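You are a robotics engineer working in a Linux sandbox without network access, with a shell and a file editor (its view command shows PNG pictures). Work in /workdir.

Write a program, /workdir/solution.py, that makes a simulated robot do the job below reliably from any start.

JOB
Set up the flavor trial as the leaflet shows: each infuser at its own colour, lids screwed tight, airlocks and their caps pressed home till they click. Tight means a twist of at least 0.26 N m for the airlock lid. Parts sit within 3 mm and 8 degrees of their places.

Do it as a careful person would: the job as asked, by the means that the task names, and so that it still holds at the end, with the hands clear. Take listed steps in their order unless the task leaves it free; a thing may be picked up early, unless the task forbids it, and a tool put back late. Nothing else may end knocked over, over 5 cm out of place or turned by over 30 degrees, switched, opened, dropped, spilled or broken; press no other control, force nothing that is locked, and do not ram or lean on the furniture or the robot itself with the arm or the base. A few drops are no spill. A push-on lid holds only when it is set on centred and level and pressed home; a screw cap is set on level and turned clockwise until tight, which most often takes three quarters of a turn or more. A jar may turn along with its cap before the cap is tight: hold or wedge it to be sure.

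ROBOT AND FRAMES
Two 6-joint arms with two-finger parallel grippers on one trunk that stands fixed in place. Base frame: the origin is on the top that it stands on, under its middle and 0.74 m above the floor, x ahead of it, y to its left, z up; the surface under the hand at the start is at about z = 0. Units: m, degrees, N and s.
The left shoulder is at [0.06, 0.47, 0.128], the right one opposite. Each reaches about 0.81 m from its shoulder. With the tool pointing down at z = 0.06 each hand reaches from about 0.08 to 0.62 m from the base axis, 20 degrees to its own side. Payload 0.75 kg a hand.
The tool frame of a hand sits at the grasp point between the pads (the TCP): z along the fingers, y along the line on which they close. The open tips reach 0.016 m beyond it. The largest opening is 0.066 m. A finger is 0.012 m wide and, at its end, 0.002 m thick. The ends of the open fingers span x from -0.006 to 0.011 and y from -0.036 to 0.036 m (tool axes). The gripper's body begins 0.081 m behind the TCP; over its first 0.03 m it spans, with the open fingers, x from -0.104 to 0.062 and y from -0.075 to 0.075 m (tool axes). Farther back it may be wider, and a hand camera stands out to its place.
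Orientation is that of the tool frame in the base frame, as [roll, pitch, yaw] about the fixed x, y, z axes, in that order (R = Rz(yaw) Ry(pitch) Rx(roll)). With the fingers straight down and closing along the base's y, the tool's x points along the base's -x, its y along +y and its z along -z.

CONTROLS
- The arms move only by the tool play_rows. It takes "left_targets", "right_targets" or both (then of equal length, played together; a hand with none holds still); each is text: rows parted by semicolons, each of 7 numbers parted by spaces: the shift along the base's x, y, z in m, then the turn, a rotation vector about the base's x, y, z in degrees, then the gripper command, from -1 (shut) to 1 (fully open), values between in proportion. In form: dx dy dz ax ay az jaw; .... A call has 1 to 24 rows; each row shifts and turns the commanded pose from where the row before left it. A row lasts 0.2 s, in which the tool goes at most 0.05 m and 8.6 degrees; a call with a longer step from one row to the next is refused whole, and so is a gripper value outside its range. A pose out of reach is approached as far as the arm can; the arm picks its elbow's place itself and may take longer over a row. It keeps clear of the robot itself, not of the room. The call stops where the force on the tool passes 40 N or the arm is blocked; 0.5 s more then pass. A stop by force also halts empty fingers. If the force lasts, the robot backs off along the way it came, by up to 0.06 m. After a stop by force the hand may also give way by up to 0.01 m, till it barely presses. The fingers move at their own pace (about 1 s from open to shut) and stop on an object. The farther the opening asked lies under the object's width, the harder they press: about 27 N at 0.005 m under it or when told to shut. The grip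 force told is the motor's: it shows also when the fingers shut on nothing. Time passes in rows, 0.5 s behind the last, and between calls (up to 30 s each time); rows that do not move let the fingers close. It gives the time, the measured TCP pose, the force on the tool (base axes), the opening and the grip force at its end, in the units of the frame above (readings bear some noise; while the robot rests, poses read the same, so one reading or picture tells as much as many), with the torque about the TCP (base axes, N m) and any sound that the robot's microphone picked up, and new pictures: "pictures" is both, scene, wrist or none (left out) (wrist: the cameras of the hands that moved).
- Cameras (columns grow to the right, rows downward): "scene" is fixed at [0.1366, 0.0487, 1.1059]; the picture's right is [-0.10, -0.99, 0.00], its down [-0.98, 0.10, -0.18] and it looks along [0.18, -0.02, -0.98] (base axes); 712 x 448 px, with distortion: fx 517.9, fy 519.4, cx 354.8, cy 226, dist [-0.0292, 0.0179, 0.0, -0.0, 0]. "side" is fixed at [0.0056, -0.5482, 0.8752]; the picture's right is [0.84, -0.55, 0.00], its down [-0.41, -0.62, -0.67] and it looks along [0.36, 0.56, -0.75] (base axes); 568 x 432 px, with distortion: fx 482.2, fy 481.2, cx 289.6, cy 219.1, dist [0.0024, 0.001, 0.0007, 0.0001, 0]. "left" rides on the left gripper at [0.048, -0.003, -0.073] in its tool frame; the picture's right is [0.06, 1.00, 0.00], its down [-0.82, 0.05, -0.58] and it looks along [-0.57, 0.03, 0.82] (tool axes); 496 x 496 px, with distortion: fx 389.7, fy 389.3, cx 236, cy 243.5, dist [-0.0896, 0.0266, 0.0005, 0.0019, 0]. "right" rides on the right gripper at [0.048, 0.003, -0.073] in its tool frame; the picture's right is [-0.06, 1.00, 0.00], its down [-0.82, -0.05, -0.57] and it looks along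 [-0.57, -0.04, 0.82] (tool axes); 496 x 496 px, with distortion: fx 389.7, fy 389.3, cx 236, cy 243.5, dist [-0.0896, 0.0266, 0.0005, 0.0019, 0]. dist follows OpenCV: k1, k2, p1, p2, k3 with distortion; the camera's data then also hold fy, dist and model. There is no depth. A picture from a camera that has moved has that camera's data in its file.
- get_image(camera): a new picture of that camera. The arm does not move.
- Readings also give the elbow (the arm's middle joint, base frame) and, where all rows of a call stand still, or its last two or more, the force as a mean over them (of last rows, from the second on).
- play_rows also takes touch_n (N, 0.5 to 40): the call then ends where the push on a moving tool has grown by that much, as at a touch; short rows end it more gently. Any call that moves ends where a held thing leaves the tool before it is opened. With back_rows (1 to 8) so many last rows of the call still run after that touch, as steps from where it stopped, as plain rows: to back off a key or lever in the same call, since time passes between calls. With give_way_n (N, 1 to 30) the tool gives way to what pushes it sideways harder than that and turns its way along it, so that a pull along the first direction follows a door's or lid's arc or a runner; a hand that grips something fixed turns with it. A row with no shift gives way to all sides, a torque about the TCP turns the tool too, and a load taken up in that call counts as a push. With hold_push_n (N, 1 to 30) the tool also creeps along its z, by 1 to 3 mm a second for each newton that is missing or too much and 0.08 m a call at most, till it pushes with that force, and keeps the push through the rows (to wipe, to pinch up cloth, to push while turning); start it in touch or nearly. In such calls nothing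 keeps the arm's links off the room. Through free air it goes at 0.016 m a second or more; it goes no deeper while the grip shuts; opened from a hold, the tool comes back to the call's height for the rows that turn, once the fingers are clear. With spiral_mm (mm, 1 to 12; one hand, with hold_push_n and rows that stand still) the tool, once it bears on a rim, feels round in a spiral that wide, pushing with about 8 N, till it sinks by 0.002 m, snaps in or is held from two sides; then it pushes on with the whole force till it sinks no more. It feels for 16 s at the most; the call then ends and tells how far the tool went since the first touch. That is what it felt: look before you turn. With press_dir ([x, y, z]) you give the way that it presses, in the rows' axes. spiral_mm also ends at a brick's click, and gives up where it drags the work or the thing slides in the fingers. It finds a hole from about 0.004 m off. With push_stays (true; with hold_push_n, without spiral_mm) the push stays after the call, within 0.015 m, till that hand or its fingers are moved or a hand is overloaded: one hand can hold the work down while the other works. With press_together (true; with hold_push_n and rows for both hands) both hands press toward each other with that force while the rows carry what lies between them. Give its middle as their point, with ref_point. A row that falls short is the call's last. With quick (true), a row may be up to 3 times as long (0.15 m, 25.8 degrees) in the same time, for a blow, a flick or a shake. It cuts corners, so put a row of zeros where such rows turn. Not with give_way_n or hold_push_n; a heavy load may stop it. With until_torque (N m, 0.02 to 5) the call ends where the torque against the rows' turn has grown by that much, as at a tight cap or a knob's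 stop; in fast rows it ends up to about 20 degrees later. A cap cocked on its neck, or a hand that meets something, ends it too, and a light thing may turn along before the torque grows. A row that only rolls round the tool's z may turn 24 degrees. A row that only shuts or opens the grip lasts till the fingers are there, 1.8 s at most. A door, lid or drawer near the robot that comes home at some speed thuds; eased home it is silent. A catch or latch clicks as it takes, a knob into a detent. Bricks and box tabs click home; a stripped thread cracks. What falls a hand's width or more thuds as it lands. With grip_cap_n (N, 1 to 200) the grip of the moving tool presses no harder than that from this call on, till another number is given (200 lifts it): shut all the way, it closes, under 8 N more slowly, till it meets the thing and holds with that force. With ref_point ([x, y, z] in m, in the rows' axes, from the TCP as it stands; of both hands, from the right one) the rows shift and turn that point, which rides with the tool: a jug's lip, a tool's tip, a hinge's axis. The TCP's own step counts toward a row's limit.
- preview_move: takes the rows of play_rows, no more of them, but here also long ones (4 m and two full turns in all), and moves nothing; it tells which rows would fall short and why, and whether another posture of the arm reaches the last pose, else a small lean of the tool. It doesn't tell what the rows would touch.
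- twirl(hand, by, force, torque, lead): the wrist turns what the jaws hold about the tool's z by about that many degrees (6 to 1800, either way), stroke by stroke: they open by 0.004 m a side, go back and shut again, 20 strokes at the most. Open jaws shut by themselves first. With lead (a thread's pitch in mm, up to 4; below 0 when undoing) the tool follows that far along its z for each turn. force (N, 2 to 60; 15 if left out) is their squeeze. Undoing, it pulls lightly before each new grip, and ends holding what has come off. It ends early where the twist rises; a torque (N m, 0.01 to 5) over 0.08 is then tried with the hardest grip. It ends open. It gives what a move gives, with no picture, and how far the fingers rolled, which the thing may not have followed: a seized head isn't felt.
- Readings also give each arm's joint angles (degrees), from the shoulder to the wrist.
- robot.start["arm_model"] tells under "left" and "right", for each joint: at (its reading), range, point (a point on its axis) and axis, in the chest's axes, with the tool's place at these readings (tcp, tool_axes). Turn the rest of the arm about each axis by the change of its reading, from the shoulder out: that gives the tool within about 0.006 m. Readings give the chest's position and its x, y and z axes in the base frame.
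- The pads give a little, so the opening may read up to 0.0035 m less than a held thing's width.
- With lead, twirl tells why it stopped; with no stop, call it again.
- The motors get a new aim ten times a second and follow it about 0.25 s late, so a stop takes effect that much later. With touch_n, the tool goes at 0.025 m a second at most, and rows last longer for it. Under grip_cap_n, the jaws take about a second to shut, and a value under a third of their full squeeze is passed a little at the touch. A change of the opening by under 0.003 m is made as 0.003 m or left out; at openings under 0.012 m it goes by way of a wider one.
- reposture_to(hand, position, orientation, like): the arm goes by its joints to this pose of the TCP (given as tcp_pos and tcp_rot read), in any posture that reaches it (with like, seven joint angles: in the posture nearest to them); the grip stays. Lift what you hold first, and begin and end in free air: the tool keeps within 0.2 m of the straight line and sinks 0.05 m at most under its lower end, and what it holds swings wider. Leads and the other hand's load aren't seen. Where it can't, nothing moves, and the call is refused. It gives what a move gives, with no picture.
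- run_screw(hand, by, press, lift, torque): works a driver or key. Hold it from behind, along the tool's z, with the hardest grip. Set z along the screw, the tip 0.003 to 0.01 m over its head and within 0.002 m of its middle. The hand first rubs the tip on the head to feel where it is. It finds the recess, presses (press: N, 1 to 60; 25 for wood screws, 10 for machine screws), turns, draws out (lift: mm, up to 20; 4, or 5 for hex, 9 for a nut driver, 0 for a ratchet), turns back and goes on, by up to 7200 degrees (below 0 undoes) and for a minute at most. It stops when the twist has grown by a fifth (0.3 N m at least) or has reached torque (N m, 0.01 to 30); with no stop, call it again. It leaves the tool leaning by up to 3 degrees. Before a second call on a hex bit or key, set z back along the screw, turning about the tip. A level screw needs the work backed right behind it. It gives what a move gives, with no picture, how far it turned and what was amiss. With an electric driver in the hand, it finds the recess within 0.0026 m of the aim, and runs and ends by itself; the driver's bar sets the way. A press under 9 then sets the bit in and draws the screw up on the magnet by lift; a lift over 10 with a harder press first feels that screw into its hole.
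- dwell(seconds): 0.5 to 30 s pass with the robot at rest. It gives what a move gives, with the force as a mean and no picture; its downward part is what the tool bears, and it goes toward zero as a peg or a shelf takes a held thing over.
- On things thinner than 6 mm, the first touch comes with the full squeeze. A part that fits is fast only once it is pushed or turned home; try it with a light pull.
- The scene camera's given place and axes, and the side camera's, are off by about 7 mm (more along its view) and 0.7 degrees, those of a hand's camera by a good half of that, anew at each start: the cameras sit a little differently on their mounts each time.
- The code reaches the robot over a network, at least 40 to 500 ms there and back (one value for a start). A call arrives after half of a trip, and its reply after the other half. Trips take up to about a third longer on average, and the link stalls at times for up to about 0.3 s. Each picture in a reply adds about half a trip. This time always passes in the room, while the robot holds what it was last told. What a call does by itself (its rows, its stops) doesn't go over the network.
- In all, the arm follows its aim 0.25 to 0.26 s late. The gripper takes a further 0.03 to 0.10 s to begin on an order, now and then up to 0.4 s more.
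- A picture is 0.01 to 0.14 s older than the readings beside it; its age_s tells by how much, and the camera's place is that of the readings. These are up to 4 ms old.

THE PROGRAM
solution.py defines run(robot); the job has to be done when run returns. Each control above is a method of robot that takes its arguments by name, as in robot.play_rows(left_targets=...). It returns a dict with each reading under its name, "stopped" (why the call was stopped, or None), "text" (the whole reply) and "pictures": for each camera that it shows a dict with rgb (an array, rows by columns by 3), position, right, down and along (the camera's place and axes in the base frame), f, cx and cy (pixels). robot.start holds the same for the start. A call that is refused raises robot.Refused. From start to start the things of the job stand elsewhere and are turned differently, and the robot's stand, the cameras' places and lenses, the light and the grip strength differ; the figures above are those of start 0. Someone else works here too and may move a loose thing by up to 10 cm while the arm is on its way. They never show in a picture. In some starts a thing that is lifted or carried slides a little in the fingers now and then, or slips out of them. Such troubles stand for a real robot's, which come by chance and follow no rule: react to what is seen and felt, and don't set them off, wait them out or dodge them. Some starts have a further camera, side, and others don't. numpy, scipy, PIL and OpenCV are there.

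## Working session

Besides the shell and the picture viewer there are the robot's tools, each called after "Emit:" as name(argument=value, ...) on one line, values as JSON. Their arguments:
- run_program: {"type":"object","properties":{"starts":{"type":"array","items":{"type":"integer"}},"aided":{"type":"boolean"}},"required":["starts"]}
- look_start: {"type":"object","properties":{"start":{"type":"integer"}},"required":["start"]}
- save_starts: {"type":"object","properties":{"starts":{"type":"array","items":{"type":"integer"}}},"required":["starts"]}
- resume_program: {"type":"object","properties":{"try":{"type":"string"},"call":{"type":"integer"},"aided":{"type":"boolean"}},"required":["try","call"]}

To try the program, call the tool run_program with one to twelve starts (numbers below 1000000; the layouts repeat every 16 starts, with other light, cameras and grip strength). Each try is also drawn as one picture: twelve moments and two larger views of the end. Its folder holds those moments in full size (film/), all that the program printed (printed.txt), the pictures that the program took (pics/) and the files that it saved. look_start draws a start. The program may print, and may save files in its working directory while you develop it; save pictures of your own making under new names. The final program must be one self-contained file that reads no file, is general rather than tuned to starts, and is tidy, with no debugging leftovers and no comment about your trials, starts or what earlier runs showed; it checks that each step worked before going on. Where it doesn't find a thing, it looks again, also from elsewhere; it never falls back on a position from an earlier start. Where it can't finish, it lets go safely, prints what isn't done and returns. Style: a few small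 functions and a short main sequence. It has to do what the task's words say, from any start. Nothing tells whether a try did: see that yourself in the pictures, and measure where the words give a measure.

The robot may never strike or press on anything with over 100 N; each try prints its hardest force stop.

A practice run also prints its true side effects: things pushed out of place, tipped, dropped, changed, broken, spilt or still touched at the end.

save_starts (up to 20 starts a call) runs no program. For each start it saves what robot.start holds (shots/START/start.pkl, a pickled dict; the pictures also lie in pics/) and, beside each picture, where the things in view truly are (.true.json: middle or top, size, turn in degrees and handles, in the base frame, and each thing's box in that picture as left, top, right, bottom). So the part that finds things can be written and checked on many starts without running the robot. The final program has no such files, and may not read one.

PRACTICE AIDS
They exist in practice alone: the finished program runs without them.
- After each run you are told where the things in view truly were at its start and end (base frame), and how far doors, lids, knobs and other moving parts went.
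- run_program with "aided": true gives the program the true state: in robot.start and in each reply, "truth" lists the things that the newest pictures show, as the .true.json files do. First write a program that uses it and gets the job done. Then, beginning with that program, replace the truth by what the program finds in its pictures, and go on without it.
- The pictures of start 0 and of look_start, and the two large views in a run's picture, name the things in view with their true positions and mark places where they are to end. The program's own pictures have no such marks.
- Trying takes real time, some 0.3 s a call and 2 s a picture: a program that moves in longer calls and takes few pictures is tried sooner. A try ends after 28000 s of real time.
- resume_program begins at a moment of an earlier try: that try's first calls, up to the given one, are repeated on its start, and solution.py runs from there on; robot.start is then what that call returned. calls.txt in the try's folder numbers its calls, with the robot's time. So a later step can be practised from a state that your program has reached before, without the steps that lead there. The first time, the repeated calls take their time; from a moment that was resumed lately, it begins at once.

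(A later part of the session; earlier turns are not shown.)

```bash
cd /workdir && cat src/00_head.py src/10_arm.py src/15_shapes.py
```

```text
"""Sets up the flavor trial in the leaflet's order: jars, infusers, lids, airlock bodies, bells, caps, thermometer.

Poses are 4 x 4 matrices, lengths metres, angles radians. A part's own frame has its origin in the middle of its foot
and z up its axis.
"""
import re
from contextlib import suppress
from copy import copy
from dataclasses import dataclass, replace
from itertools import permutations, product

import cv2
import numpy as np
from numpy.linalg import inv
from scipy.optimize import least_squares
from scipy.spatial import cKDTree
from scipy.spatial.transform import Rotation

MM, DEG = 0.001, np.pi / 180
UP = np.array([0.0, 0.0, 1.0])


class Mishap(Exception):
    """A step did not work out."""


class Slip(Mishap):
    """A part is no longer between the fingers."""


# ---------------------------------------------------------------- geometry

def norm(v):
    return np.linalg.norm(v, axis=-1)


def unit(v):
    return v / np.maximum(norm(v), 1e-12)[..., None]


def shift(x=0.0, y=0.0, z=0.0):
    return np.array([[1, 0, 0, x], [0, 1, 0, y], [0, 0, 1, z], [0, 0, 0, 1.0]])


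def pitch(a):
    c, s = np.cos(a), np.sin(a)
    return np.array([[c, 0, s, 0], [0, 1, 0, 0], [-s, 0, c, 0], [0, 0, 0, 1]])


def spin(a):
    c, s = np.cos(a), np.sin(a)
    return np.array([[c, -s, 0, 0], [s, c, 0, 0], [0, 0, 1, 0], [0, 0, 0, 1]])


def motion(twist, pivot=np.zeros(3)):
    """The pose (or poses) that a shift and a rotation vector about the pivot lead to."""
    pose = np.zeros(twist.shape[:-1] + (4, 4))
    pose[..., :3, :3] = turn = Rotation.from_rotvec(twist[..., 3:]).as_matrix()
    pose[..., :3, 3] = twist[..., :3] + pivot - turn @ pivot
    pose[..., 3, 3] = 1
    return pose


def twist_of(pose):
    return np.r_[pose[:3, 3], Rotation.from_matrix(pose[:3, :3]).as_rotvec()]


def apply(pose, points):
    return np.asarray(points) @ pose[..., :3, :3].swapaxes(-1, -2) + (pose[..., None, :3, 3] if pose.ndim > 2 else pose[:3, 3])


def bearing(v):
    return np.arctan2(v[..., 1], v[..., 0])


def apart(a, b):
    """The level distance between two poses."""
    return norm(a[:2, 3] - b[:2, 3])


def on_table(pose):
    return shift(*pose[:2, 3]) @ spin(bearing(pose[:3, 0]))


def askew(pose):
    return pose[2, 2] < np.cos(9 * DEG)


def angle_between(a, b):
    return np.arccos(np.clip((np.sum(a[:3, :3] * b[:3, :3]) - 1) / 2, -1, 1))


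def excess(value, easy, step):
    return (np.maximum(value - easy, 0) / step)**2


def spread(*values):
    """Six uncertainties given in mm and degrees."""
    return np.array(values) * np.repeat([MM, DEG], 3)


# ---------------------------------------------------------------- arms

ELBOW, FOREARM, HAND = np.array([0.0595, 0.0, 0.3]), 0.3, 0.2
LOWEST, HIGHEST = DEG * np.array([[-172, -100, 5, -172, -102, -172], [172, 68, 170, 172, 122, 172]])
FRICTION_BAND = DEG * np.array([0.3, 0.55, 0.5, 0.14, 0.1, 0.2])
STIFFNESS = np.array([200, 230, 240, 80, 80, 80])
WIDEST, PAD = 0.066, 0.003
CAMERA = shift(0.048, 0, -0.073) @ pitch(-35 * DEG)


def box(x0, x1, y, z0, z1):
    """Balls (x, y, z, radius) that fill a box."""
    return [(*p, 0.005) for p in product(*(np.linspace(a, b, int((b - a) / 0.024) + 2) for a, b in ((x0, x1), (-y, y), (z0, z1))))]


BULK = np.array(box(-0.027, 0.027, 0.075, -0.11, -0.06) + box(0.03, 0.062, 0.02, -0.1, -0.066) + box(-0.12, -0.03, 0.03, -0.13, -0.081)
                + [(0, 0, z, 0.045) for z in (-0.14, -0.18, -0.22)])
FINGER = np.array([(x, y, z, 0) for z in np.linspace(0.015, -0.057, 10) for y in (0, 0.0086 - 0.44 * z) for x in
                   np.linspace(np.interp(z, [-0.057, 0.015], [-0.03, -0.0025]), np.interp(z, [-0.055, -0.04, 0.015], [0.028, 0.017, 0.008]), 3)])


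def finger_outlines(opening):
    """The corners of what each finger hides from the hand's camera, in the tool frame."""
    corners = np.array([(-0.003, 0, 0.015), (0.009, 0, 0.015), (-0.014, 0, -0.05), (0.022, 0.014, -0.04), (0, 0.06, -0.04)]) + [0, opening / 2, 0]
    return np.array([corners, corners * [1, -1, 1]])


def leaning(heading, tilt=0.0):
    """The tool pointing down, leant by tilt toward the heading, which is also the way that its camera looks."""
    return spin(heading) @ pitch(np.pi - tilt)


class Arm:
    """One arm. Its joint readings are off by constant angles (offset), and so is the seat of its camera (mount)."""

    def __init__(self, robot, name):
        self.robot, self.name = robot, name
        self.sign = -1 if name == "left" else 1
        self.shoulder = np.add(robot.start["arm_model"][name]["point"][1], robot.start["chest position"])
        self.offset, self.slack, self.opening, self.bumps = np.zeros(6), np.zeros(6), WIDEST, []
        self.held, self.grasp, self.parked, self.clicked = None, None, False, False
        self.read(robot.start)
        self.aim, self.command = self.q, self.pose
        self.mount = inv(self.pose) @ View(robot.start["pictures"][name]).pose

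    def links(self, q):
        """The poses of elbow and tool."""
        s = self.sign
        elbow = shift(*self.shoulder) @ spin(s * q[0]) @ pitch(q[1]) @ shift(*ELBOW) @ pitch(q[2])
        return elbow, elbow @ shift(z=FOREARM) @ spin(s * q[3]) @ pitch(q[4]) @ spin(s * q[5]) @ shift(z=HAND)

    def forward(self, q):
        return self.links(q)[1]

    def span(self, pose):
        return norm(pose[:3, 3] - HAND * pose[:3, 2] - self.shoulder)

    def inverse(self, pose):
        s, upper, kink = self.sign, norm(ELBOW), np.arctan2(ELBOW[0], ELBOW[2])
        wrist, span = pose[:3, 3] - HAND * pose[:3, 2] - self.shoulder, np.clip(self.span(pose), 0.05, 0.6057)
        lift = np.arctan2(norm(wrist[:2]), wrist[2]) - kink - np.arccos((upper**2 + span**2 - FOREARM**2) / (2 * upper * span))
        bend = np.pi + kink - np.arccos((upper**2 + FOREARM**2 - span**2) / (2 * upper * FOREARM))
        m = (spin(bearing(wrist)) @ pitch(lift + bend)).T @ pose
        return np.array([s * bearing(wrist), lift, bend, s * bearing(m[:, 2]), np.arccos(np.clip(m[2, 2], -1, 1)),
                         s * np.arctan2(m[2, 1], -m[2, 0])])

    def joints(self, pose):
        """The joint angles for a pose, as far as their ranges allow."""
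        return self.inverse(pose).clip(LOWEST, HIGHEST)

    def strain(self, pose):
        """What it costs to work at a pose: nothing while the joints are far from their limits and the hand has met nothing there."""
        q, span = self.inverse(pose), self.span(pose)
        limits = np.maximum(LOWEST - q, q - HIGHEST)
        if span > 0.604 or limits.max() > 0 or q[4] < 12 * DEG:
            return np.inf
        bumps = sum(norm((bump - pose)[:3, 3]) < 0.03 and angle_between(bump, pose) < 25 * DEG for bump in self.bumps)
        return (8 * bumps + excess(limits, -12 * DEG, 5 * DEG).sum() + excess(span, 0.565, 0.018) + excess(span, 0.594, 0.002)
                + excess(-span, -0.26, 0.03) + excess(-q[4], -30 * DEG, 10 * DEG) + excess(abs(q[3]), 20 * DEG, 70 * DEG))

    def balls(self, pose, opening, load=None):
        """Middles and radii of balls that stand for forearm and hand, and for a load given by its outline in the tool frame."""
        finger = FINGER + [0, opening / 2, 0, 0]
        balls = np.vstack([BULK, finger, finger * [1, -1, 1, 1], np.zeros((0, 4)) if load is None else np.c_[load, 0 * load[:, 0]]])
        forearm = np.linspace(self.links(self.inverse(pose))[0][:3, 3], pose[:3, 3] - HAND * pose[:3, 2], 7)
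        return np.vstack([apply(pose, balls[:, :3]), forearm]), np.r_[balls[:, 3], [0.045] * 7]

    def raised(self, pose, level):
        """The pose lifted to a level, and drawn in toward the shoulder where it would be out of reach there."""
        pose = shift(z=max(level - pose[2, 3], 0)) @ pose
        wrist = pose[:3, 3] - HAND * pose[:3, 2] - self.shoulder
        return shift(*wrist[:2] * min(np.sqrt(0.597**2 - wrist[2]**2) / norm(wrist[:2]) - 1, 0)) @ pose

    def leaning_on(self, force):
        """How far the joints have to be led beyond their place to bear on something with a force."""
        return np.array([(self.forward(self.q + e) - self.pose)[:3, 3] @ force for e in 1e-5 * np.eye(6)]) / 1e-5 / STIFFNESS

    def read(self, reply):
        self.reply = reply
        turn = Rotation.from_euler("xyz", reply[self.name + "_tcp_rot"], degrees=True).as_rotvec()
        self.q = self.inverse(motion(np.r_[reply[self.name + "_tcp_pos"], turn])) + self.offset
        self.pose = self.forward(self.q)
        self.width = reply[self.name + "_grip_width"]

    def play(self, path, band=FRICTION_BAND, **stops):
        """Leads the joints through the path, allowing for their friction. Gives the reason if the robot stopped short."""
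        q, rows, lead = self.aim, [], self.inverse(self.command) - self.aim - self.slack
        for goal in path:
            self.slack += (np.sign(goal - q) * band - self.slack) * np.minimum(abs(goal - q) / (0.3 * DEG), 1)
            q, before, self.command = goal, self.command, self.forward((goal + self.slack + lead).clip(LOWEST - 2.5 * DEG, HIGHEST + 2.5 * DEG))
            step = np.r_[(self.command - before)[:3, 3], twist_of(self.command @ inv(before))[3:] / DEG]
            n = int(max(norm(step[:3]) / 0.049, norm(step[3:]) / 8.5)) + 1
            rows += [" ".join(f"{v:.6f}" for v in [*step / n, 2 * self.opening / WIDEST - 1])] * n
        self.aim, self.parked = q, False
        for k in range(0, len(rows), 24):
            self.read(self.robot.play_rows(**{self.name + "_targets": ";".join(rows[k:k + 24])}, **stops))
            self.clicked |= bool(re.search("^heard.*(snap|click)", self.reply["text"], re.M))
            if self.reply["stopped"]:
                self.halt()
                return self.reply["stopped"]
            if short := "out of reach" in self.reply["text"]:
                break
        if short or norm((self.pose - self.forward(q))[:3, 3]) > 0.08 or angle_between(self.pose, self.forward(q)) > 15 * DEG:
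            self.halt()
            self.anchor()
            return "fell short"

    def relax(self):
        """Stops pushing, and stays where it is."""
        self.play([self.q], band=0)

    def halt(self):
        self.aim, self.command, self.slack = self.q, self.forward(self.q - self.offset), np.zeros(6)

    def anchor(self):
        """Sends the arm to the pose that it was led to, so that the robot's commanded pose is known exactly."""
        turn = Rotation.from_matrix(self.command[:3, :3]).as_euler("xyz", degrees=True)
        with suppress(self.robot.Refused):
            self.read(self.robot.reposture_to(hand=self.name, position=self.command[:3, 3].tolist(), orientation=turn.tolist(),
                                              like=self.reply[self.name + "_joint angles"]))
        self.aim = self.q

    def go(self, path):
        stopped = self.play(path)
        if stopped and "left the tool" in stopped:
            raise Slip(f"a part slipped out of the {self.name} hand")
        if stopped:
            self.bumps.append(self.forward(path[-1]))
            self.blocked()

    def blocked(self, why="the hand has met something"):
        """Gives a step up, and notes the pose as one to keep away from."""
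        self.bumps.append(self.pose)
        raise Mishap(why)

    def line(self, pose, step=0.03, start=None):
        """The joint path that takes the tool straight to a pose."""
        start = self.forward(self.aim) if start is None else start
        way = twist_of(inv(start) @ pose)
        n = int(max(norm(way[:3]) / step, norm(way[3:]) / 0.12)) + 1
        return [self.joints(start @ motion(way * k / n)) for k in range(1, n + 1)]

    def swing(self, q, start=None):
        """The joint path that turns all joints evenly."""
        start = self.aim if start is None else start
        n = int((abs(q - start) / [0.07, 0.07, 0.07, 0.12, 0.12, 0.13]).max()) + 1
        return [start + (q - start) * k / n for k in range(1, n + 1)]

    def settle(self, pose, within=0.7 * MM, tries=4):
        """Corrects what the soft joints leave, coming in from the side from which the tool will go on down."""
        goal = self.inverse(pose)
        back = goal - np.where(self.inverse(shift(z=-0.015) @ pose) - goal < -1e-3, -1, 1) * 0.35 * DEG
        for k in range(tries):
            self.aim = self.q if k < 2 else (self.q + goal) / 2
            self.go([back, back, (back + goal) / 2, goal])
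            miss = norm((self.pose - pose)[:3, 3] * [1, 1, 0.4])
            if miss < within:
                break
            if k and miss > 0.006:
                self.blocked()

    def grip(self, opening, force=20):
        self.opening = min(opening, WIDEST)
        self.play([self.aim], grip_cap_n=force)

    def view(self, picture=None):
        """A picture of the hand's camera, with the fingers marked as hiding what lies behind them."""
        picture = picture or self.robot.get_image(camera=self.name)["pictures"][self.name]
        view = View(picture, self.pose @ self.mount)
        for finger in finger_outlines(self.width):
            view.hide(finger, self.pose)
        return view


# ---------------------------------------------------------------- shapes and their edges

def ring(radius, z, x=0.0, y=0.0):
    a = np.linspace(0, 2 * np.pi, int(16 + 1000 * radius), endpoint=False)
    c, s = np.cos(a), np.sin(a)
    return np.c_[x + radius * c, y + radius * s, z + 0 * a, -s, c, 0 * a]


def stroke(a, b, step=0.004):
    a, b = np.array(a), np.array(b)
    n = int(norm(b - a) / step) + 1
    return np.c_[a + (b - a) * (np.arange(n)[:, None] + 0.5) / n, np.tile(unit(b - a), (n, 1))]


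def rectangle(x0, x1, y0, y1, z, step=0.006):
    corners = [(x0, y0, z), (x1, y0, z), (x1, y1, z), (x0, y1, z)]
    return np.vstack([stroke(corners[k - 1], corners[k], step) for k in range(4)])


def turned_edges(walls, rings, eye, glass=False):
    """Points and directions of the edges that a stack of cylinders (radius, from, to) shows to an eye."""
    edges = [ring(*r) for r in rings]
    for radius, z0, z1 in walls:
        graze = np.arccos(min(radius / norm(eye[:2]), 1))
        for a in bearing(eye) + np.array([-graze, graze]) if graze else ():
            x, y = radius * np.cos(a), radius * np.sin(a)
            foreshortening = norm(unit(eye - (x, y, (z0 + z1) / 2))[:2]) + 0.01
            edges.append(stroke((x, y, z0), (x, y, z1), min(radius / 3, 0.004) / foreshortening))
    edges = np.vstack(edges)
    rays = edges[:, None, :3] + unit(eye - edges[:, None, :3]) * np.geomspace(0.001, 0.08, 16)[:, None]
    hidden = np.zeros(len(edges), bool)
    for radius, z0, z1 in () if glass else walls:
        hidden |= ((norm(rays[..., :2]) < radius - 0.0003) & (rays[..., 2] > z0) & (rays[..., 2] < z1)).any(1)
    return edges[~hidden]


def finger_edges(eye=None):
    """The outline that the open fingers show to the hand's camera, in the tool frame."""
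    corners = np.array([[-0.0109, 0.033, -0.0355], [-0.0023, 0.033, 0.0145], [0.008, 0.033, 0.0145], [0.0144, 0.0389, -0.0105]])
    return np.vstack([stroke(a * side, b * side, 0.0015) for side in ([1, 1, 1], [1, -1, 1]) for a, b in zip(corners, corners[1:])])
```

```bash
cd /workdir && cat src/17_parts.py src/20_sight.py src/30_survey.py
```

```text
# ---------------------------------------------------------------- the things of the job

@dataclass(frozen=True)
class Block:
    """The holder or the rack."""
    name: str
    half: tuple
    height: float
    holes: tuple           # radius, height, x, y
    tags: tuple = ()       # x from, x to, y from, y to
    radius: float = 0.0
    least: float = 0.3

    def edges(self, eye=None):
        x, y = self.half
        return np.vstack([rectangle(-x, x, -y, y, self.height, 0.01), *(ring(*hole) for hole in self.holes),
                          *(rectangle(*tag, self.height) for tag in self.tags)])

    def outline(self):
        x, y = self.half
        return np.array(list(product((-x, x), (-y, y), (0, self.height))))


@dataclass(frozen=True)
class Kind:
    """A kind of round part."""
    name: str
    walls: tuple           # cylinders: radius, from, to
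    rings: tuple           # round edges: radius, height
    hold: float            # the height at which the pads take it,
    depth: float           # and how far beyond the TCP that lies
    entry: float           # the height of its foot over the table when it meets its place,
    inside: float          # when it is surely in,
    release: float         # when it is let go,
    seat: float            # and when it is home
    tilts: tuple           # the ways in which it may come to rest: degrees from upright
    least: float = 0.4     # the poorest match of edges that counts as seeing it
    glass: bool = False
    stem: float = 0.0      # the length of a thin end under it
    half: tuple = (0.0, 0.0)

    @property
    def radius(self):
        return max(wall[0] for wall in self.walls)

    @property
    def height(self):
        return max(edge[1] for edge in self.rings)

    def edges(self, eye):
        return turned_edges(self.walls, self.rings, eye, self.glass)

    def turned_over(self, pose):
        return pose @ shift(z=self.stem + self.height) @ pitch(np.pi)

    def outline(self):
        rings = [*self.rings, *((r, z) for r, *ends in self.walls for z in ends)]
        return np.vstack([ring(*r)[::3, :3] for r in rings])


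SLOTS = [(-0.1184, 0.0042), (-0.0231, 0.0042), (0.0722, 0.0042), (0.1393, 0.0042)]
WELL = 3
HOLDER = Block("holder", (0.165, 0.042), 0.034, tuple((0.027 if k < WELL else 0.0073, 0.0324, *xy) for k, xy in enumerate(SLOTS)),
               tuple((x - 0.0301, x + 0.0301, -0.0416, -0.0278) for x, _ in SLOTS[:WELL]))
RACK = Block("rack", (0.1145, 0.0185), 0.022, ())

JAR = Kind("jar", ((0.0263, 0.008, 0.075),), ((0.0212, 0.0955), (0.0241, 0.0955), (0.0243, 0.005)),
           hold=0.068, depth=0.005, entry=0.034, inside=0.02, release=0.008, seat=0.008, tilts=(0, 90), least=0.3, glass=True)
INFUSER = Kind("infuser", ((0.0195, 0, 0.044), (0.0239, 0.044, 0.047)), ((0.0195, 0), (0.0239, 0.044), (0.0239, 0.047), (0.0172, 0.047)),
               hold=0.0455, depth=0.001, entry=0.1035, inside=0.086, release=0.078, seat=0.0595, tilts=(0, 86, 180))
LID = Kind("lid", ((0.0282, 0, 0.0172), (0.0098, 0.0172, 0.022)),
           ((0.0282, 0), (0.0249, 0), (0.0282, 0.0172), (0.0098, 0.0172), (0.0098, 0.022), (0.0066, 0.022)),
           hold=0.0095, depth=0.0085, entry=0.1065, inside=0.1043, release=0.098, seat=0.092, tilts=(0, 90, 180))
BODY = Kind("airlock body", ((0.0175, 0.025, 0.078), (0.0036, 0.001, 0.015)), ((0.0175, 0.025), (0.0175, 0.078)),
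            hold=0.056, depth=0.007, entry=0.114, inside=0.106, release=0.1, seat=0.097, tilts=(90, 55, 120, 180), least=0.37, stem=0.025)
BELL = Kind("airlock bell", ((0.0103, 0, 0.0375),), ((0.0103, 0), (0.0068, 0), (0.0103, 0.0375)),
            hold=0.028, depth=0.0105, entry=0.175, inside=0.167, release=0.16, seat=0.135, tilts=(0, 90, 180))
CAP = Kind("airlock cap", ((0.021, 0, 0.0113),), ((0.0213, 0), (0.019, 0), (0.0207, 0.0113)),
           hold=0.0065, depth=0.0105, entry=0.175, inside=0.173, release=0.168, seat=0.167, tilts=(0, 90, 180))
THERMOMETER = Kind("thermometer", ((0.007, 0.002, 0.126),), ((0.007, 0.002), (0.007, 0.028), (0.007, 0.118), (0.007, 0.126), (0.005, 0.128)),
                   hold=0.08, depth=0.011, entry=0.034, inside=0.02, release=0.008, seat=0.008, tilts=(0, 90), least=0.35)
# From close by a body is clear as glass, so other edges tell where it is: on the table its collar, in the fingers its tube,
# in a stack the lid under it.
CUP = replace(BODY, walls=((0.018, 0.025, 0.078),), rings=((0.018, 0.078), (0.0166, 0.078)), least=0.14, glass=True)
CLOSE_UP = {BODY: replace(BODY, walls=(*CUP.walls, (0.0048, 0.002, 0.015), (0.0074, 0.019, 0.023)),
                          rings=(*CUP.rings, (0.0178, 0.025), (0.0075, 0.0163)), least=0.28)}
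IN_HAND = {BODY: replace(CUP, walls=(*CUP.walls, (0.0166, 0.027, 0.078), (0.005, 0.03, 0.072), (0.0038, 0.001, 0.013)),
                         rings=(*CUP.rings, (0.0172, 0.025), (0.005, 0.072), (0.0034, 0.072)), least=0.25)}
IN_STACK = {BODY: replace(CUP, rings=(*CUP.rings, (0.0282, 0.013), (0.0098, 0.018)), least=0.22)}
# The ends of a jar look alike end on. From the side, its neck and its thick foot tell them apart.
FALLEN_JAR = replace(JAR, walls=((0.0264, 0.002, 0.075), (0.0222, 0.015, 0.07), (0.0244, 0.08, 0.095)),
                     rings=((0.0235, 0), (0.0262, 0.005), (0.0237, 0.0955)))
ORDER = (JAR, INFUSER, LID, BODY, BELL, CAP, THERMOMETER)
GOES_ON = {INFUSER: JAR, LID: INFUSER, BODY: LID, BELL: BODY, CAP: BODY}
FLAVOURS = ("yellow", "purple", "green")


@dataclass(eq=False)
class Thing:
    kind: Kind
    look: str
    pose: np.ndarray = None
    slot: int = None
    done: bool = False
    likeness: float = 0.0    # how much it looked like itself from afar
    stops: int = 0           # how often its way to the holder has been broken off

    def middle(self):
        return self.pose @ shift(z=self.kind.height / 2)


def resting(kind, pose, tilt):
    """A part with its middle over a pose on the table, and its top tipped toward x by tilt degrees."""
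    pose = pose @ pitch(tilt * DEG) @ shift(z=-kind.height / 2)
    return shift(z=-apply(pose, kind.outline())[:, 2].min()) @ pose


# ---------------------------------------------------------------- pictures

class View:
    """A picture together with the pose of its camera."""

    def __init__(self, picture, pose=None):
        self.rgb, self.picture = picture["rgb"], picture
        axes = Rotation.from_matrix(np.array([picture[k] for k in ("right", "down", "along")]).T).as_rotvec()
        self.pose = motion(np.r_[picture["position"], axes]) if pose is None else pose
        self.open = np.pad(np.ones(np.subtract(self.rgb.shape[:2], 8), np.uint8), 4)
        self.tone = cv2.GaussianBlur(np.log(self.rgb.astype(np.float32) + 40), (0, 0), 1.0)
        gx, gy = (cv2.Sobel(self.tone, -1, k, 1 - k) / 8 for k in (1, 0))
        xx, xy, yy = (gx * gx).sum(2), (gx * gy).sum(2), (gy * gy).sum(2)
        self.faint = max(2.5 * np.sqrt(np.median(xx + yy)), 0.01)
        level = self.faint**2 + 0.5 * (xx + yy + cv2.dilate(xx + yy, np.ones((3, 3))))
        self.grain, self.blurred = np.dstack([(xx - yy) / level, 2 * xy / level]).astype(np.float32), {}

    def project(self, points, pose=np.eye(4)):
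        p, (k1, k2, p1, p2, k3) = self.picture, self.picture["dist"]
        c = apply((inv(self.pose) @ pose).astype(np.float32), np.asarray(points, np.float32))
        x, y = (c[..., k] / np.maximum(c[..., 2], 1e-3) for k in (0, 1))
        r = np.minimum(x * x + y * y, 1.5)
        gain = 1 + r * (k1 + r * (k2 + r * k3))
        return np.stack([p["f"] * (x * gain + 2 * p1 * x * y + p2 * (r + 2 * x * x)) + p["cx"],
                         p["fy"] * (y * gain + 2 * p2 * x * y + p1 * (r + 2 * y * y)) + p["cy"]], -1)

    def without(self, things, margin=9):
        """The same picture, with these things marked as hiding what lies behind them."""
        view = copy(self)
        view.open = self.open.copy()
        for thing in things:
            view.hide(thing.kind.outline(), thing.pose, margin)
        return view

    def hide(self, points, pose, margin=9):
        if apply(inv(self.pose) @ pose, points)[:, 2].min() < 0.01:
            return
        hull = cv2.convexHull(self.project(points, pose).clip(-3000, 3000).astype(np.int32))
        cv2.fillConvexPoly(self.open, hull, 0)
        cv2.polylines(self.open, [hull], True, 0, margin)

    def lay(self, edges, pose):
        """Where edges fall in the picture, their normals there, and which of them are in open sight."""
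        uv = self.project(edges[:, :3], pose)
        along = unit(self.project(edges[:, :3] + MM * edges[:, 3:], pose) - uv)
        return uv, along[:, ::-1] * [1, -1], sample(self.open, uv[None])[0] > 0

    def nearest_edge(self, uv, normal, reach):
        """How far along each normal the next edge in the picture lies, and how clear it is (0 to 1)."""
        steps = np.arange(-reach - 1, reach + 1.1, 0.5)
        profile = sample(self.tone, uv[:, None] + normal[:, None] * steps[:, None])
        slope, steps = norm(profile[:, 2:] - profile[:, :-2]), steps[2:-2]
        before, here, after = slope[:, :-2], slope[:, 1:-1], slope[:, 2:]
        clear = here**2 / (here**2 + self.faint**2) * (here >= np.maximum(before, after))
        at = np.arange(len(uv)), (clear * np.exp(-(steps / reach)**2)).argmax(1)
        fine = 0.25 * (after - before)[at] / np.maximum((2 * here - before - after)[at], 1e-6)
        return steps[at[1]] + fine.clip(-0.5, 0.5), clear[at]

    def agreement(self, uv, normal, blur):
        """How well the picture's edges run along those at uv."""
        if blur not in self.blurred:
            self.blurred[blur] = cv2.GaussianBlur(self.grain, (0, 0), blur) * np.float32(max(1, blur / 1.2))
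        double = np.c_[normal[:, 0]**2 - normal[:, 1]**2, 2 * normal[:, 0] * normal[:, 1]].astype(np.float32)
        return np.einsum("knc,nc->kn", sample(self.blurred[blur], uv), double) * sample(self.open, uv)


def sample(image, uv):
    return cv2.remap(image, uv.astype(np.float32), None, cv2.INTER_LINEAR)


@dataclass
class Fit:
    pose: np.ndarray
    match: float
    seen: float
    points: int
    information: np.ndarray
    pivot: np.ndarray

    def evidence(self, chance):
        """How much speaks for the fit beyond a match by chance: a fair measure between shapes with many edges and with few."""
        return (self.match - chance) * self.points


def fit(view, edges_for, pose, sigma, pivot=np.zeros(3), draws=4000):
    """Moves a shape, within about sigma of its pose, till its edges lie on those of the picture."""
    def placed(x):
        return pose @ motion(x * sigma, pivot)

    def laid(x):
        edges = edges_for((inv(placed(x)) @ view.pose)[:3, 3])
        return edges[:, :3], *view.lay(edges, placed(x))

    rng, x = np.random.default_rng(0), np.zeros(6)
    points, uv, normal, seen = laid(x)
    pixels = np.median(norm(view.project(points, placed(np.eye(6))) - uv), 1) + 1e-6
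    cloud = np.vstack([x, rng.uniform(-2.5, 2.5, (draws, 6))])
    for blur in np.geomspace(np.clip(np.sort(pixels)[-2] / 8, 1.5, 5), 1.0, 5) if draws else ():
        score = view.agreement(view.project(points, placed(cloud)), normal, blur).mean(1) - 0.004 * (cloud**2).sum(1)
        best = cloud[np.argsort(-score)[:30]]
        cloud = np.vstack([best, np.repeat(best, 30, 0) + rng.normal(size=(900, 6)) * np.minimum(blur / pixels, 0.6)])
        x = best[0]
        points, uv, normal, seen = laid(x)
    for reach in (5, 4, 3, 2, 2):
        off, clear = view.nearest_edge(uv, normal, reach)
        slopes = ((view.project(points, placed(x + 0.05 * np.eye(6))) - uv) * normal).sum(2).T / 0.05
        step = np.zeros(6)
        for _ in range(4):
            weight = 0.5 * seen * clear / (1 + (3 * (off - slopes @ step) / reach)**2)
            information = slopes.T @ (slopes * weight[:, None])
            step = np.linalg.solve(information + np.eye(6), slopes.T @ (weight * off) - x)
        x = x + step
        points, uv, normal, seen = laid(x)
    match = view.agreement(uv[None], normal, 0.6).sum() / max(seen.sum(), 12)
    return Fit(placed(x), match, seen.mean(), seen.sum(), information / np.outer(sigma, sigma), shift(*-pivot))


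# ---------------------------------------------------------------- finding things on the table

CELL = 0.002
TABLE = np.stack(np.meshgrid(np.arange(-0.04, 0.72, CELL), np.arange(-0.56, 0.56, CELL), [0.0], indexing="ij"), -1)[:, :, 0]
ROBOT_FEET = norm(abs(TABLE[..., :2]) - (0.06, 0.47)) < 0.12
HUES = {"red": (0.3, -0.18, -0.04), "red in glare": (0.08, -0.17, 0.01), "purple": (0.05, -0.6, -0.2), "yellow": (0, 0.35, -0.04),
        "green": (-0.5, 0.12, -0.15), "blue": (-0.35, -0.35, 0), "white": (-0.17, -0.24, 0.05), "brown": (0, -0.1, -0.1)}


def colour_of(rgb):
    """Red over green, green over blue and brightness, as logarithms: differences of these ignore exposure and cast."""
    r, g, b = np.moveaxis(np.log(np.float32(rgb) + 8), -1, 0)
    return np.stack([r - g, g - b, 0.35 * (r + g + b) / 3], -1)


def from_above(view, z):
    """The picture laid flat on the level z: its difference from the bare table, and where it shows that level."""
    uv = view.project(TABLE, shift(z=z))
    colour, seen = colour_of(sample(view.rgb, uv)), sample(view.open, uv) > 0
    middle = seen & (norm(TABLE - [0.3, 0, 0]) < 0.4)
    wood = np.median(colour[middle], 0) if middle.any() else 0
    for tolerance in (0.14, 0.07, 0.05):
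        bare = np.float32(seen & (norm((colour - wood) * [1, 1, 0.6]) < tolerance))[..., None] + np.full(3, 1e-4, np.float32)
        wood = cv2.blur(bare * np.where(bare > 0.5, colour, wood), (61, 61)) / cv2.blur(bare, (61, 61))
    return (colour - wood) * seen[..., None], seen


def clutter_in(tint, unseen=0):
    """Where things larger than any part stand, or may stand: the leaflet, the robot's own feet, other people's gear."""
    foreign = cv2.morphologyEx(np.uint8(norm(tint) > 0.14), cv2.MORPH_CLOSE, np.ones((3, 3)))
    cv2.drawContours(foreign, cv2.findContours(foreign, cv2.RETR_EXTERNAL, cv2.CHAIN_APPROX_SIMPLE)[0], -1, 1, -1)
    return cv2.morphologyEx(foreign | unseen, cv2.MORPH_OPEN, np.ones((33, 33)))


def signs_of(look, tint):
    """How much (0 to 1) each spot has the named look."""
    if look == "thin line":
        dark, bright = (cv2.morphologyEx(tint[..., 2], way, np.ones((5, 5))) for way in (cv2.MORPH_BLACKHAT, cv2.MORPH_TOPHAT))
        return (np.maximum(dark, bright) / 0.06 - 0.3).clip(0, 1)
    if look == "glass":
        return (norm(tint) / 0.05 - 0.5).clip(0, 1)
    if look == "edges":
        return (norm(cv2.morphologyEx(tint, cv2.MORPH_GRADIENT, np.ones((2, 2)))) / 0.06 - 0.4).clip(0, 1)
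    hues = np.array([hue for name, hue in HUES.items() if name.startswith(look)])
    return (((unit(tint) @ unit(hues).T - 0.75) / 0.15).clip(0, 1) * ((norm(tint)[..., None] / norm(hues) - 0.3) / 0.25).clip(0, 1)).max(-1)


def band(inner, outer):
    return lambda x, y: (np.hypot(x, y) >= inner) & (np.hypot(x, y) < outer)


def oblong(half_length, half_width):
    return lambda x, y: (abs(x) < half_length) & (abs(y) < half_width)


# For each kind: the level at which it shows best, its shape there, and the turns in degrees that it may have.
FOOTPRINTS = {
    HOLDER: (0.034, lambda x, y: cKDTree(HOLDER.edges()[:, :2]).query(np.stack([x, y], -1))[0] < 0.0035, range(0, 360, 4)),
    RACK: (0.02, oblong(*RACK.half), range(0, 180, 3)),
    LID: (0.015, band(0.011, 0.028), [0]),
    CAP: (0.009, band(0, 0.021), [0]),
    INFUSER: (0.04, band(0.012, 0.024), [0]),
    BODY: (0.018, lambda x, y: (abs(x) < 0.039) & (abs(y) < np.where(x > -0.016, 0.018, 0.005)), range(0, 360, 10)),
    BELL: (0.022, band(0, 0.0115), [0]),
    JAR: (0.095, band(0.021, 0.0255), [0])}


def spot(view, thing, fallen=False, before=None, doubt=0):
    """Where on the table a picture looks most like the thing, and how much.

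    What an earlier picture (before) showed too is left out. Each place counts less by the doubt about it.
    """
    kind = thing.kind
    level, inside, turns = (kind.radius, oblong(kind.height / 2, kind.radius), range(0, 180, 6)) if fallen else FOOTPRINTS[kind]
    tint, seen = from_above(view, level)
    if before:
        tint -= from_above(before, level)[0] * seen[..., None]
    blind = cv2.dilate(clutter_in(tint), np.ones((5, 5))) | ~seen | ROBOT_FEET
    signs = np.float32(signs_of("glass" if fallen and kind.glass else thing.look, tint) * (1 - blind))
    n = int(np.hypot(max(kind.half[0], kind.height / 2), 0.04) / CELL) + 6
    grid = CELL * np.stack(np.meshgrid(np.arange(-n, n + 1), np.arange(-n, n + 1), [0], indexing="ij"), -1)[:, :, 0]
    best = -np.inf, None
    for turn in DEG * np.array(turns):
        shape = inside(*np.moveaxis(apply(spin(-turn), grid), -1, 0)[:2]).astype(np.float32)
        rim = cv2.dilate(shape, np.ones((9, 9))) - cv2.dilate(shape, np.ones((3, 3)))
        score = (cv2.filter2D(signs, -1, shape / shape.sum(), borderType=cv2.BORDER_CONSTANT)
                 - cv2.filter2D(np.maximum(signs, blind / np.float32(2)), -1, rim / rim.sum()) - doubt)
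        if score.max() > best[0]:
            best = score.max(), shift(*TABLE.reshape(-1, 3)[score.argmax()]) @ spin(turn)
    return best[0], resting(kind, best[1], 90) if fallen or kind is BODY else best[1]


def read_tags(view, holder):
    """The colours of the tags, pocket by pocket."""
    def colour(x, y):
        line = stroke((x - 0.02, y, HOLDER.height), (x + 0.02, y, HOLDER.height))[:, :3]
        return np.median(colour_of(sample(view.rgb, view.project(line, holder)[None])[0]), 0)[:2]

    wood = np.median([colour(x, 0.0365) for x, _ in SLOTS[:WELL]], 0)
    tints = [unit(colour(x, -0.0347) - wood) for x, _ in SLOTS[:WELL]]
    return max(permutations(FLAVOURS), key=lambda hues: sum(t @ unit(np.array(HUES[h][:2])) for t, h in zip(tints, hues)))
```

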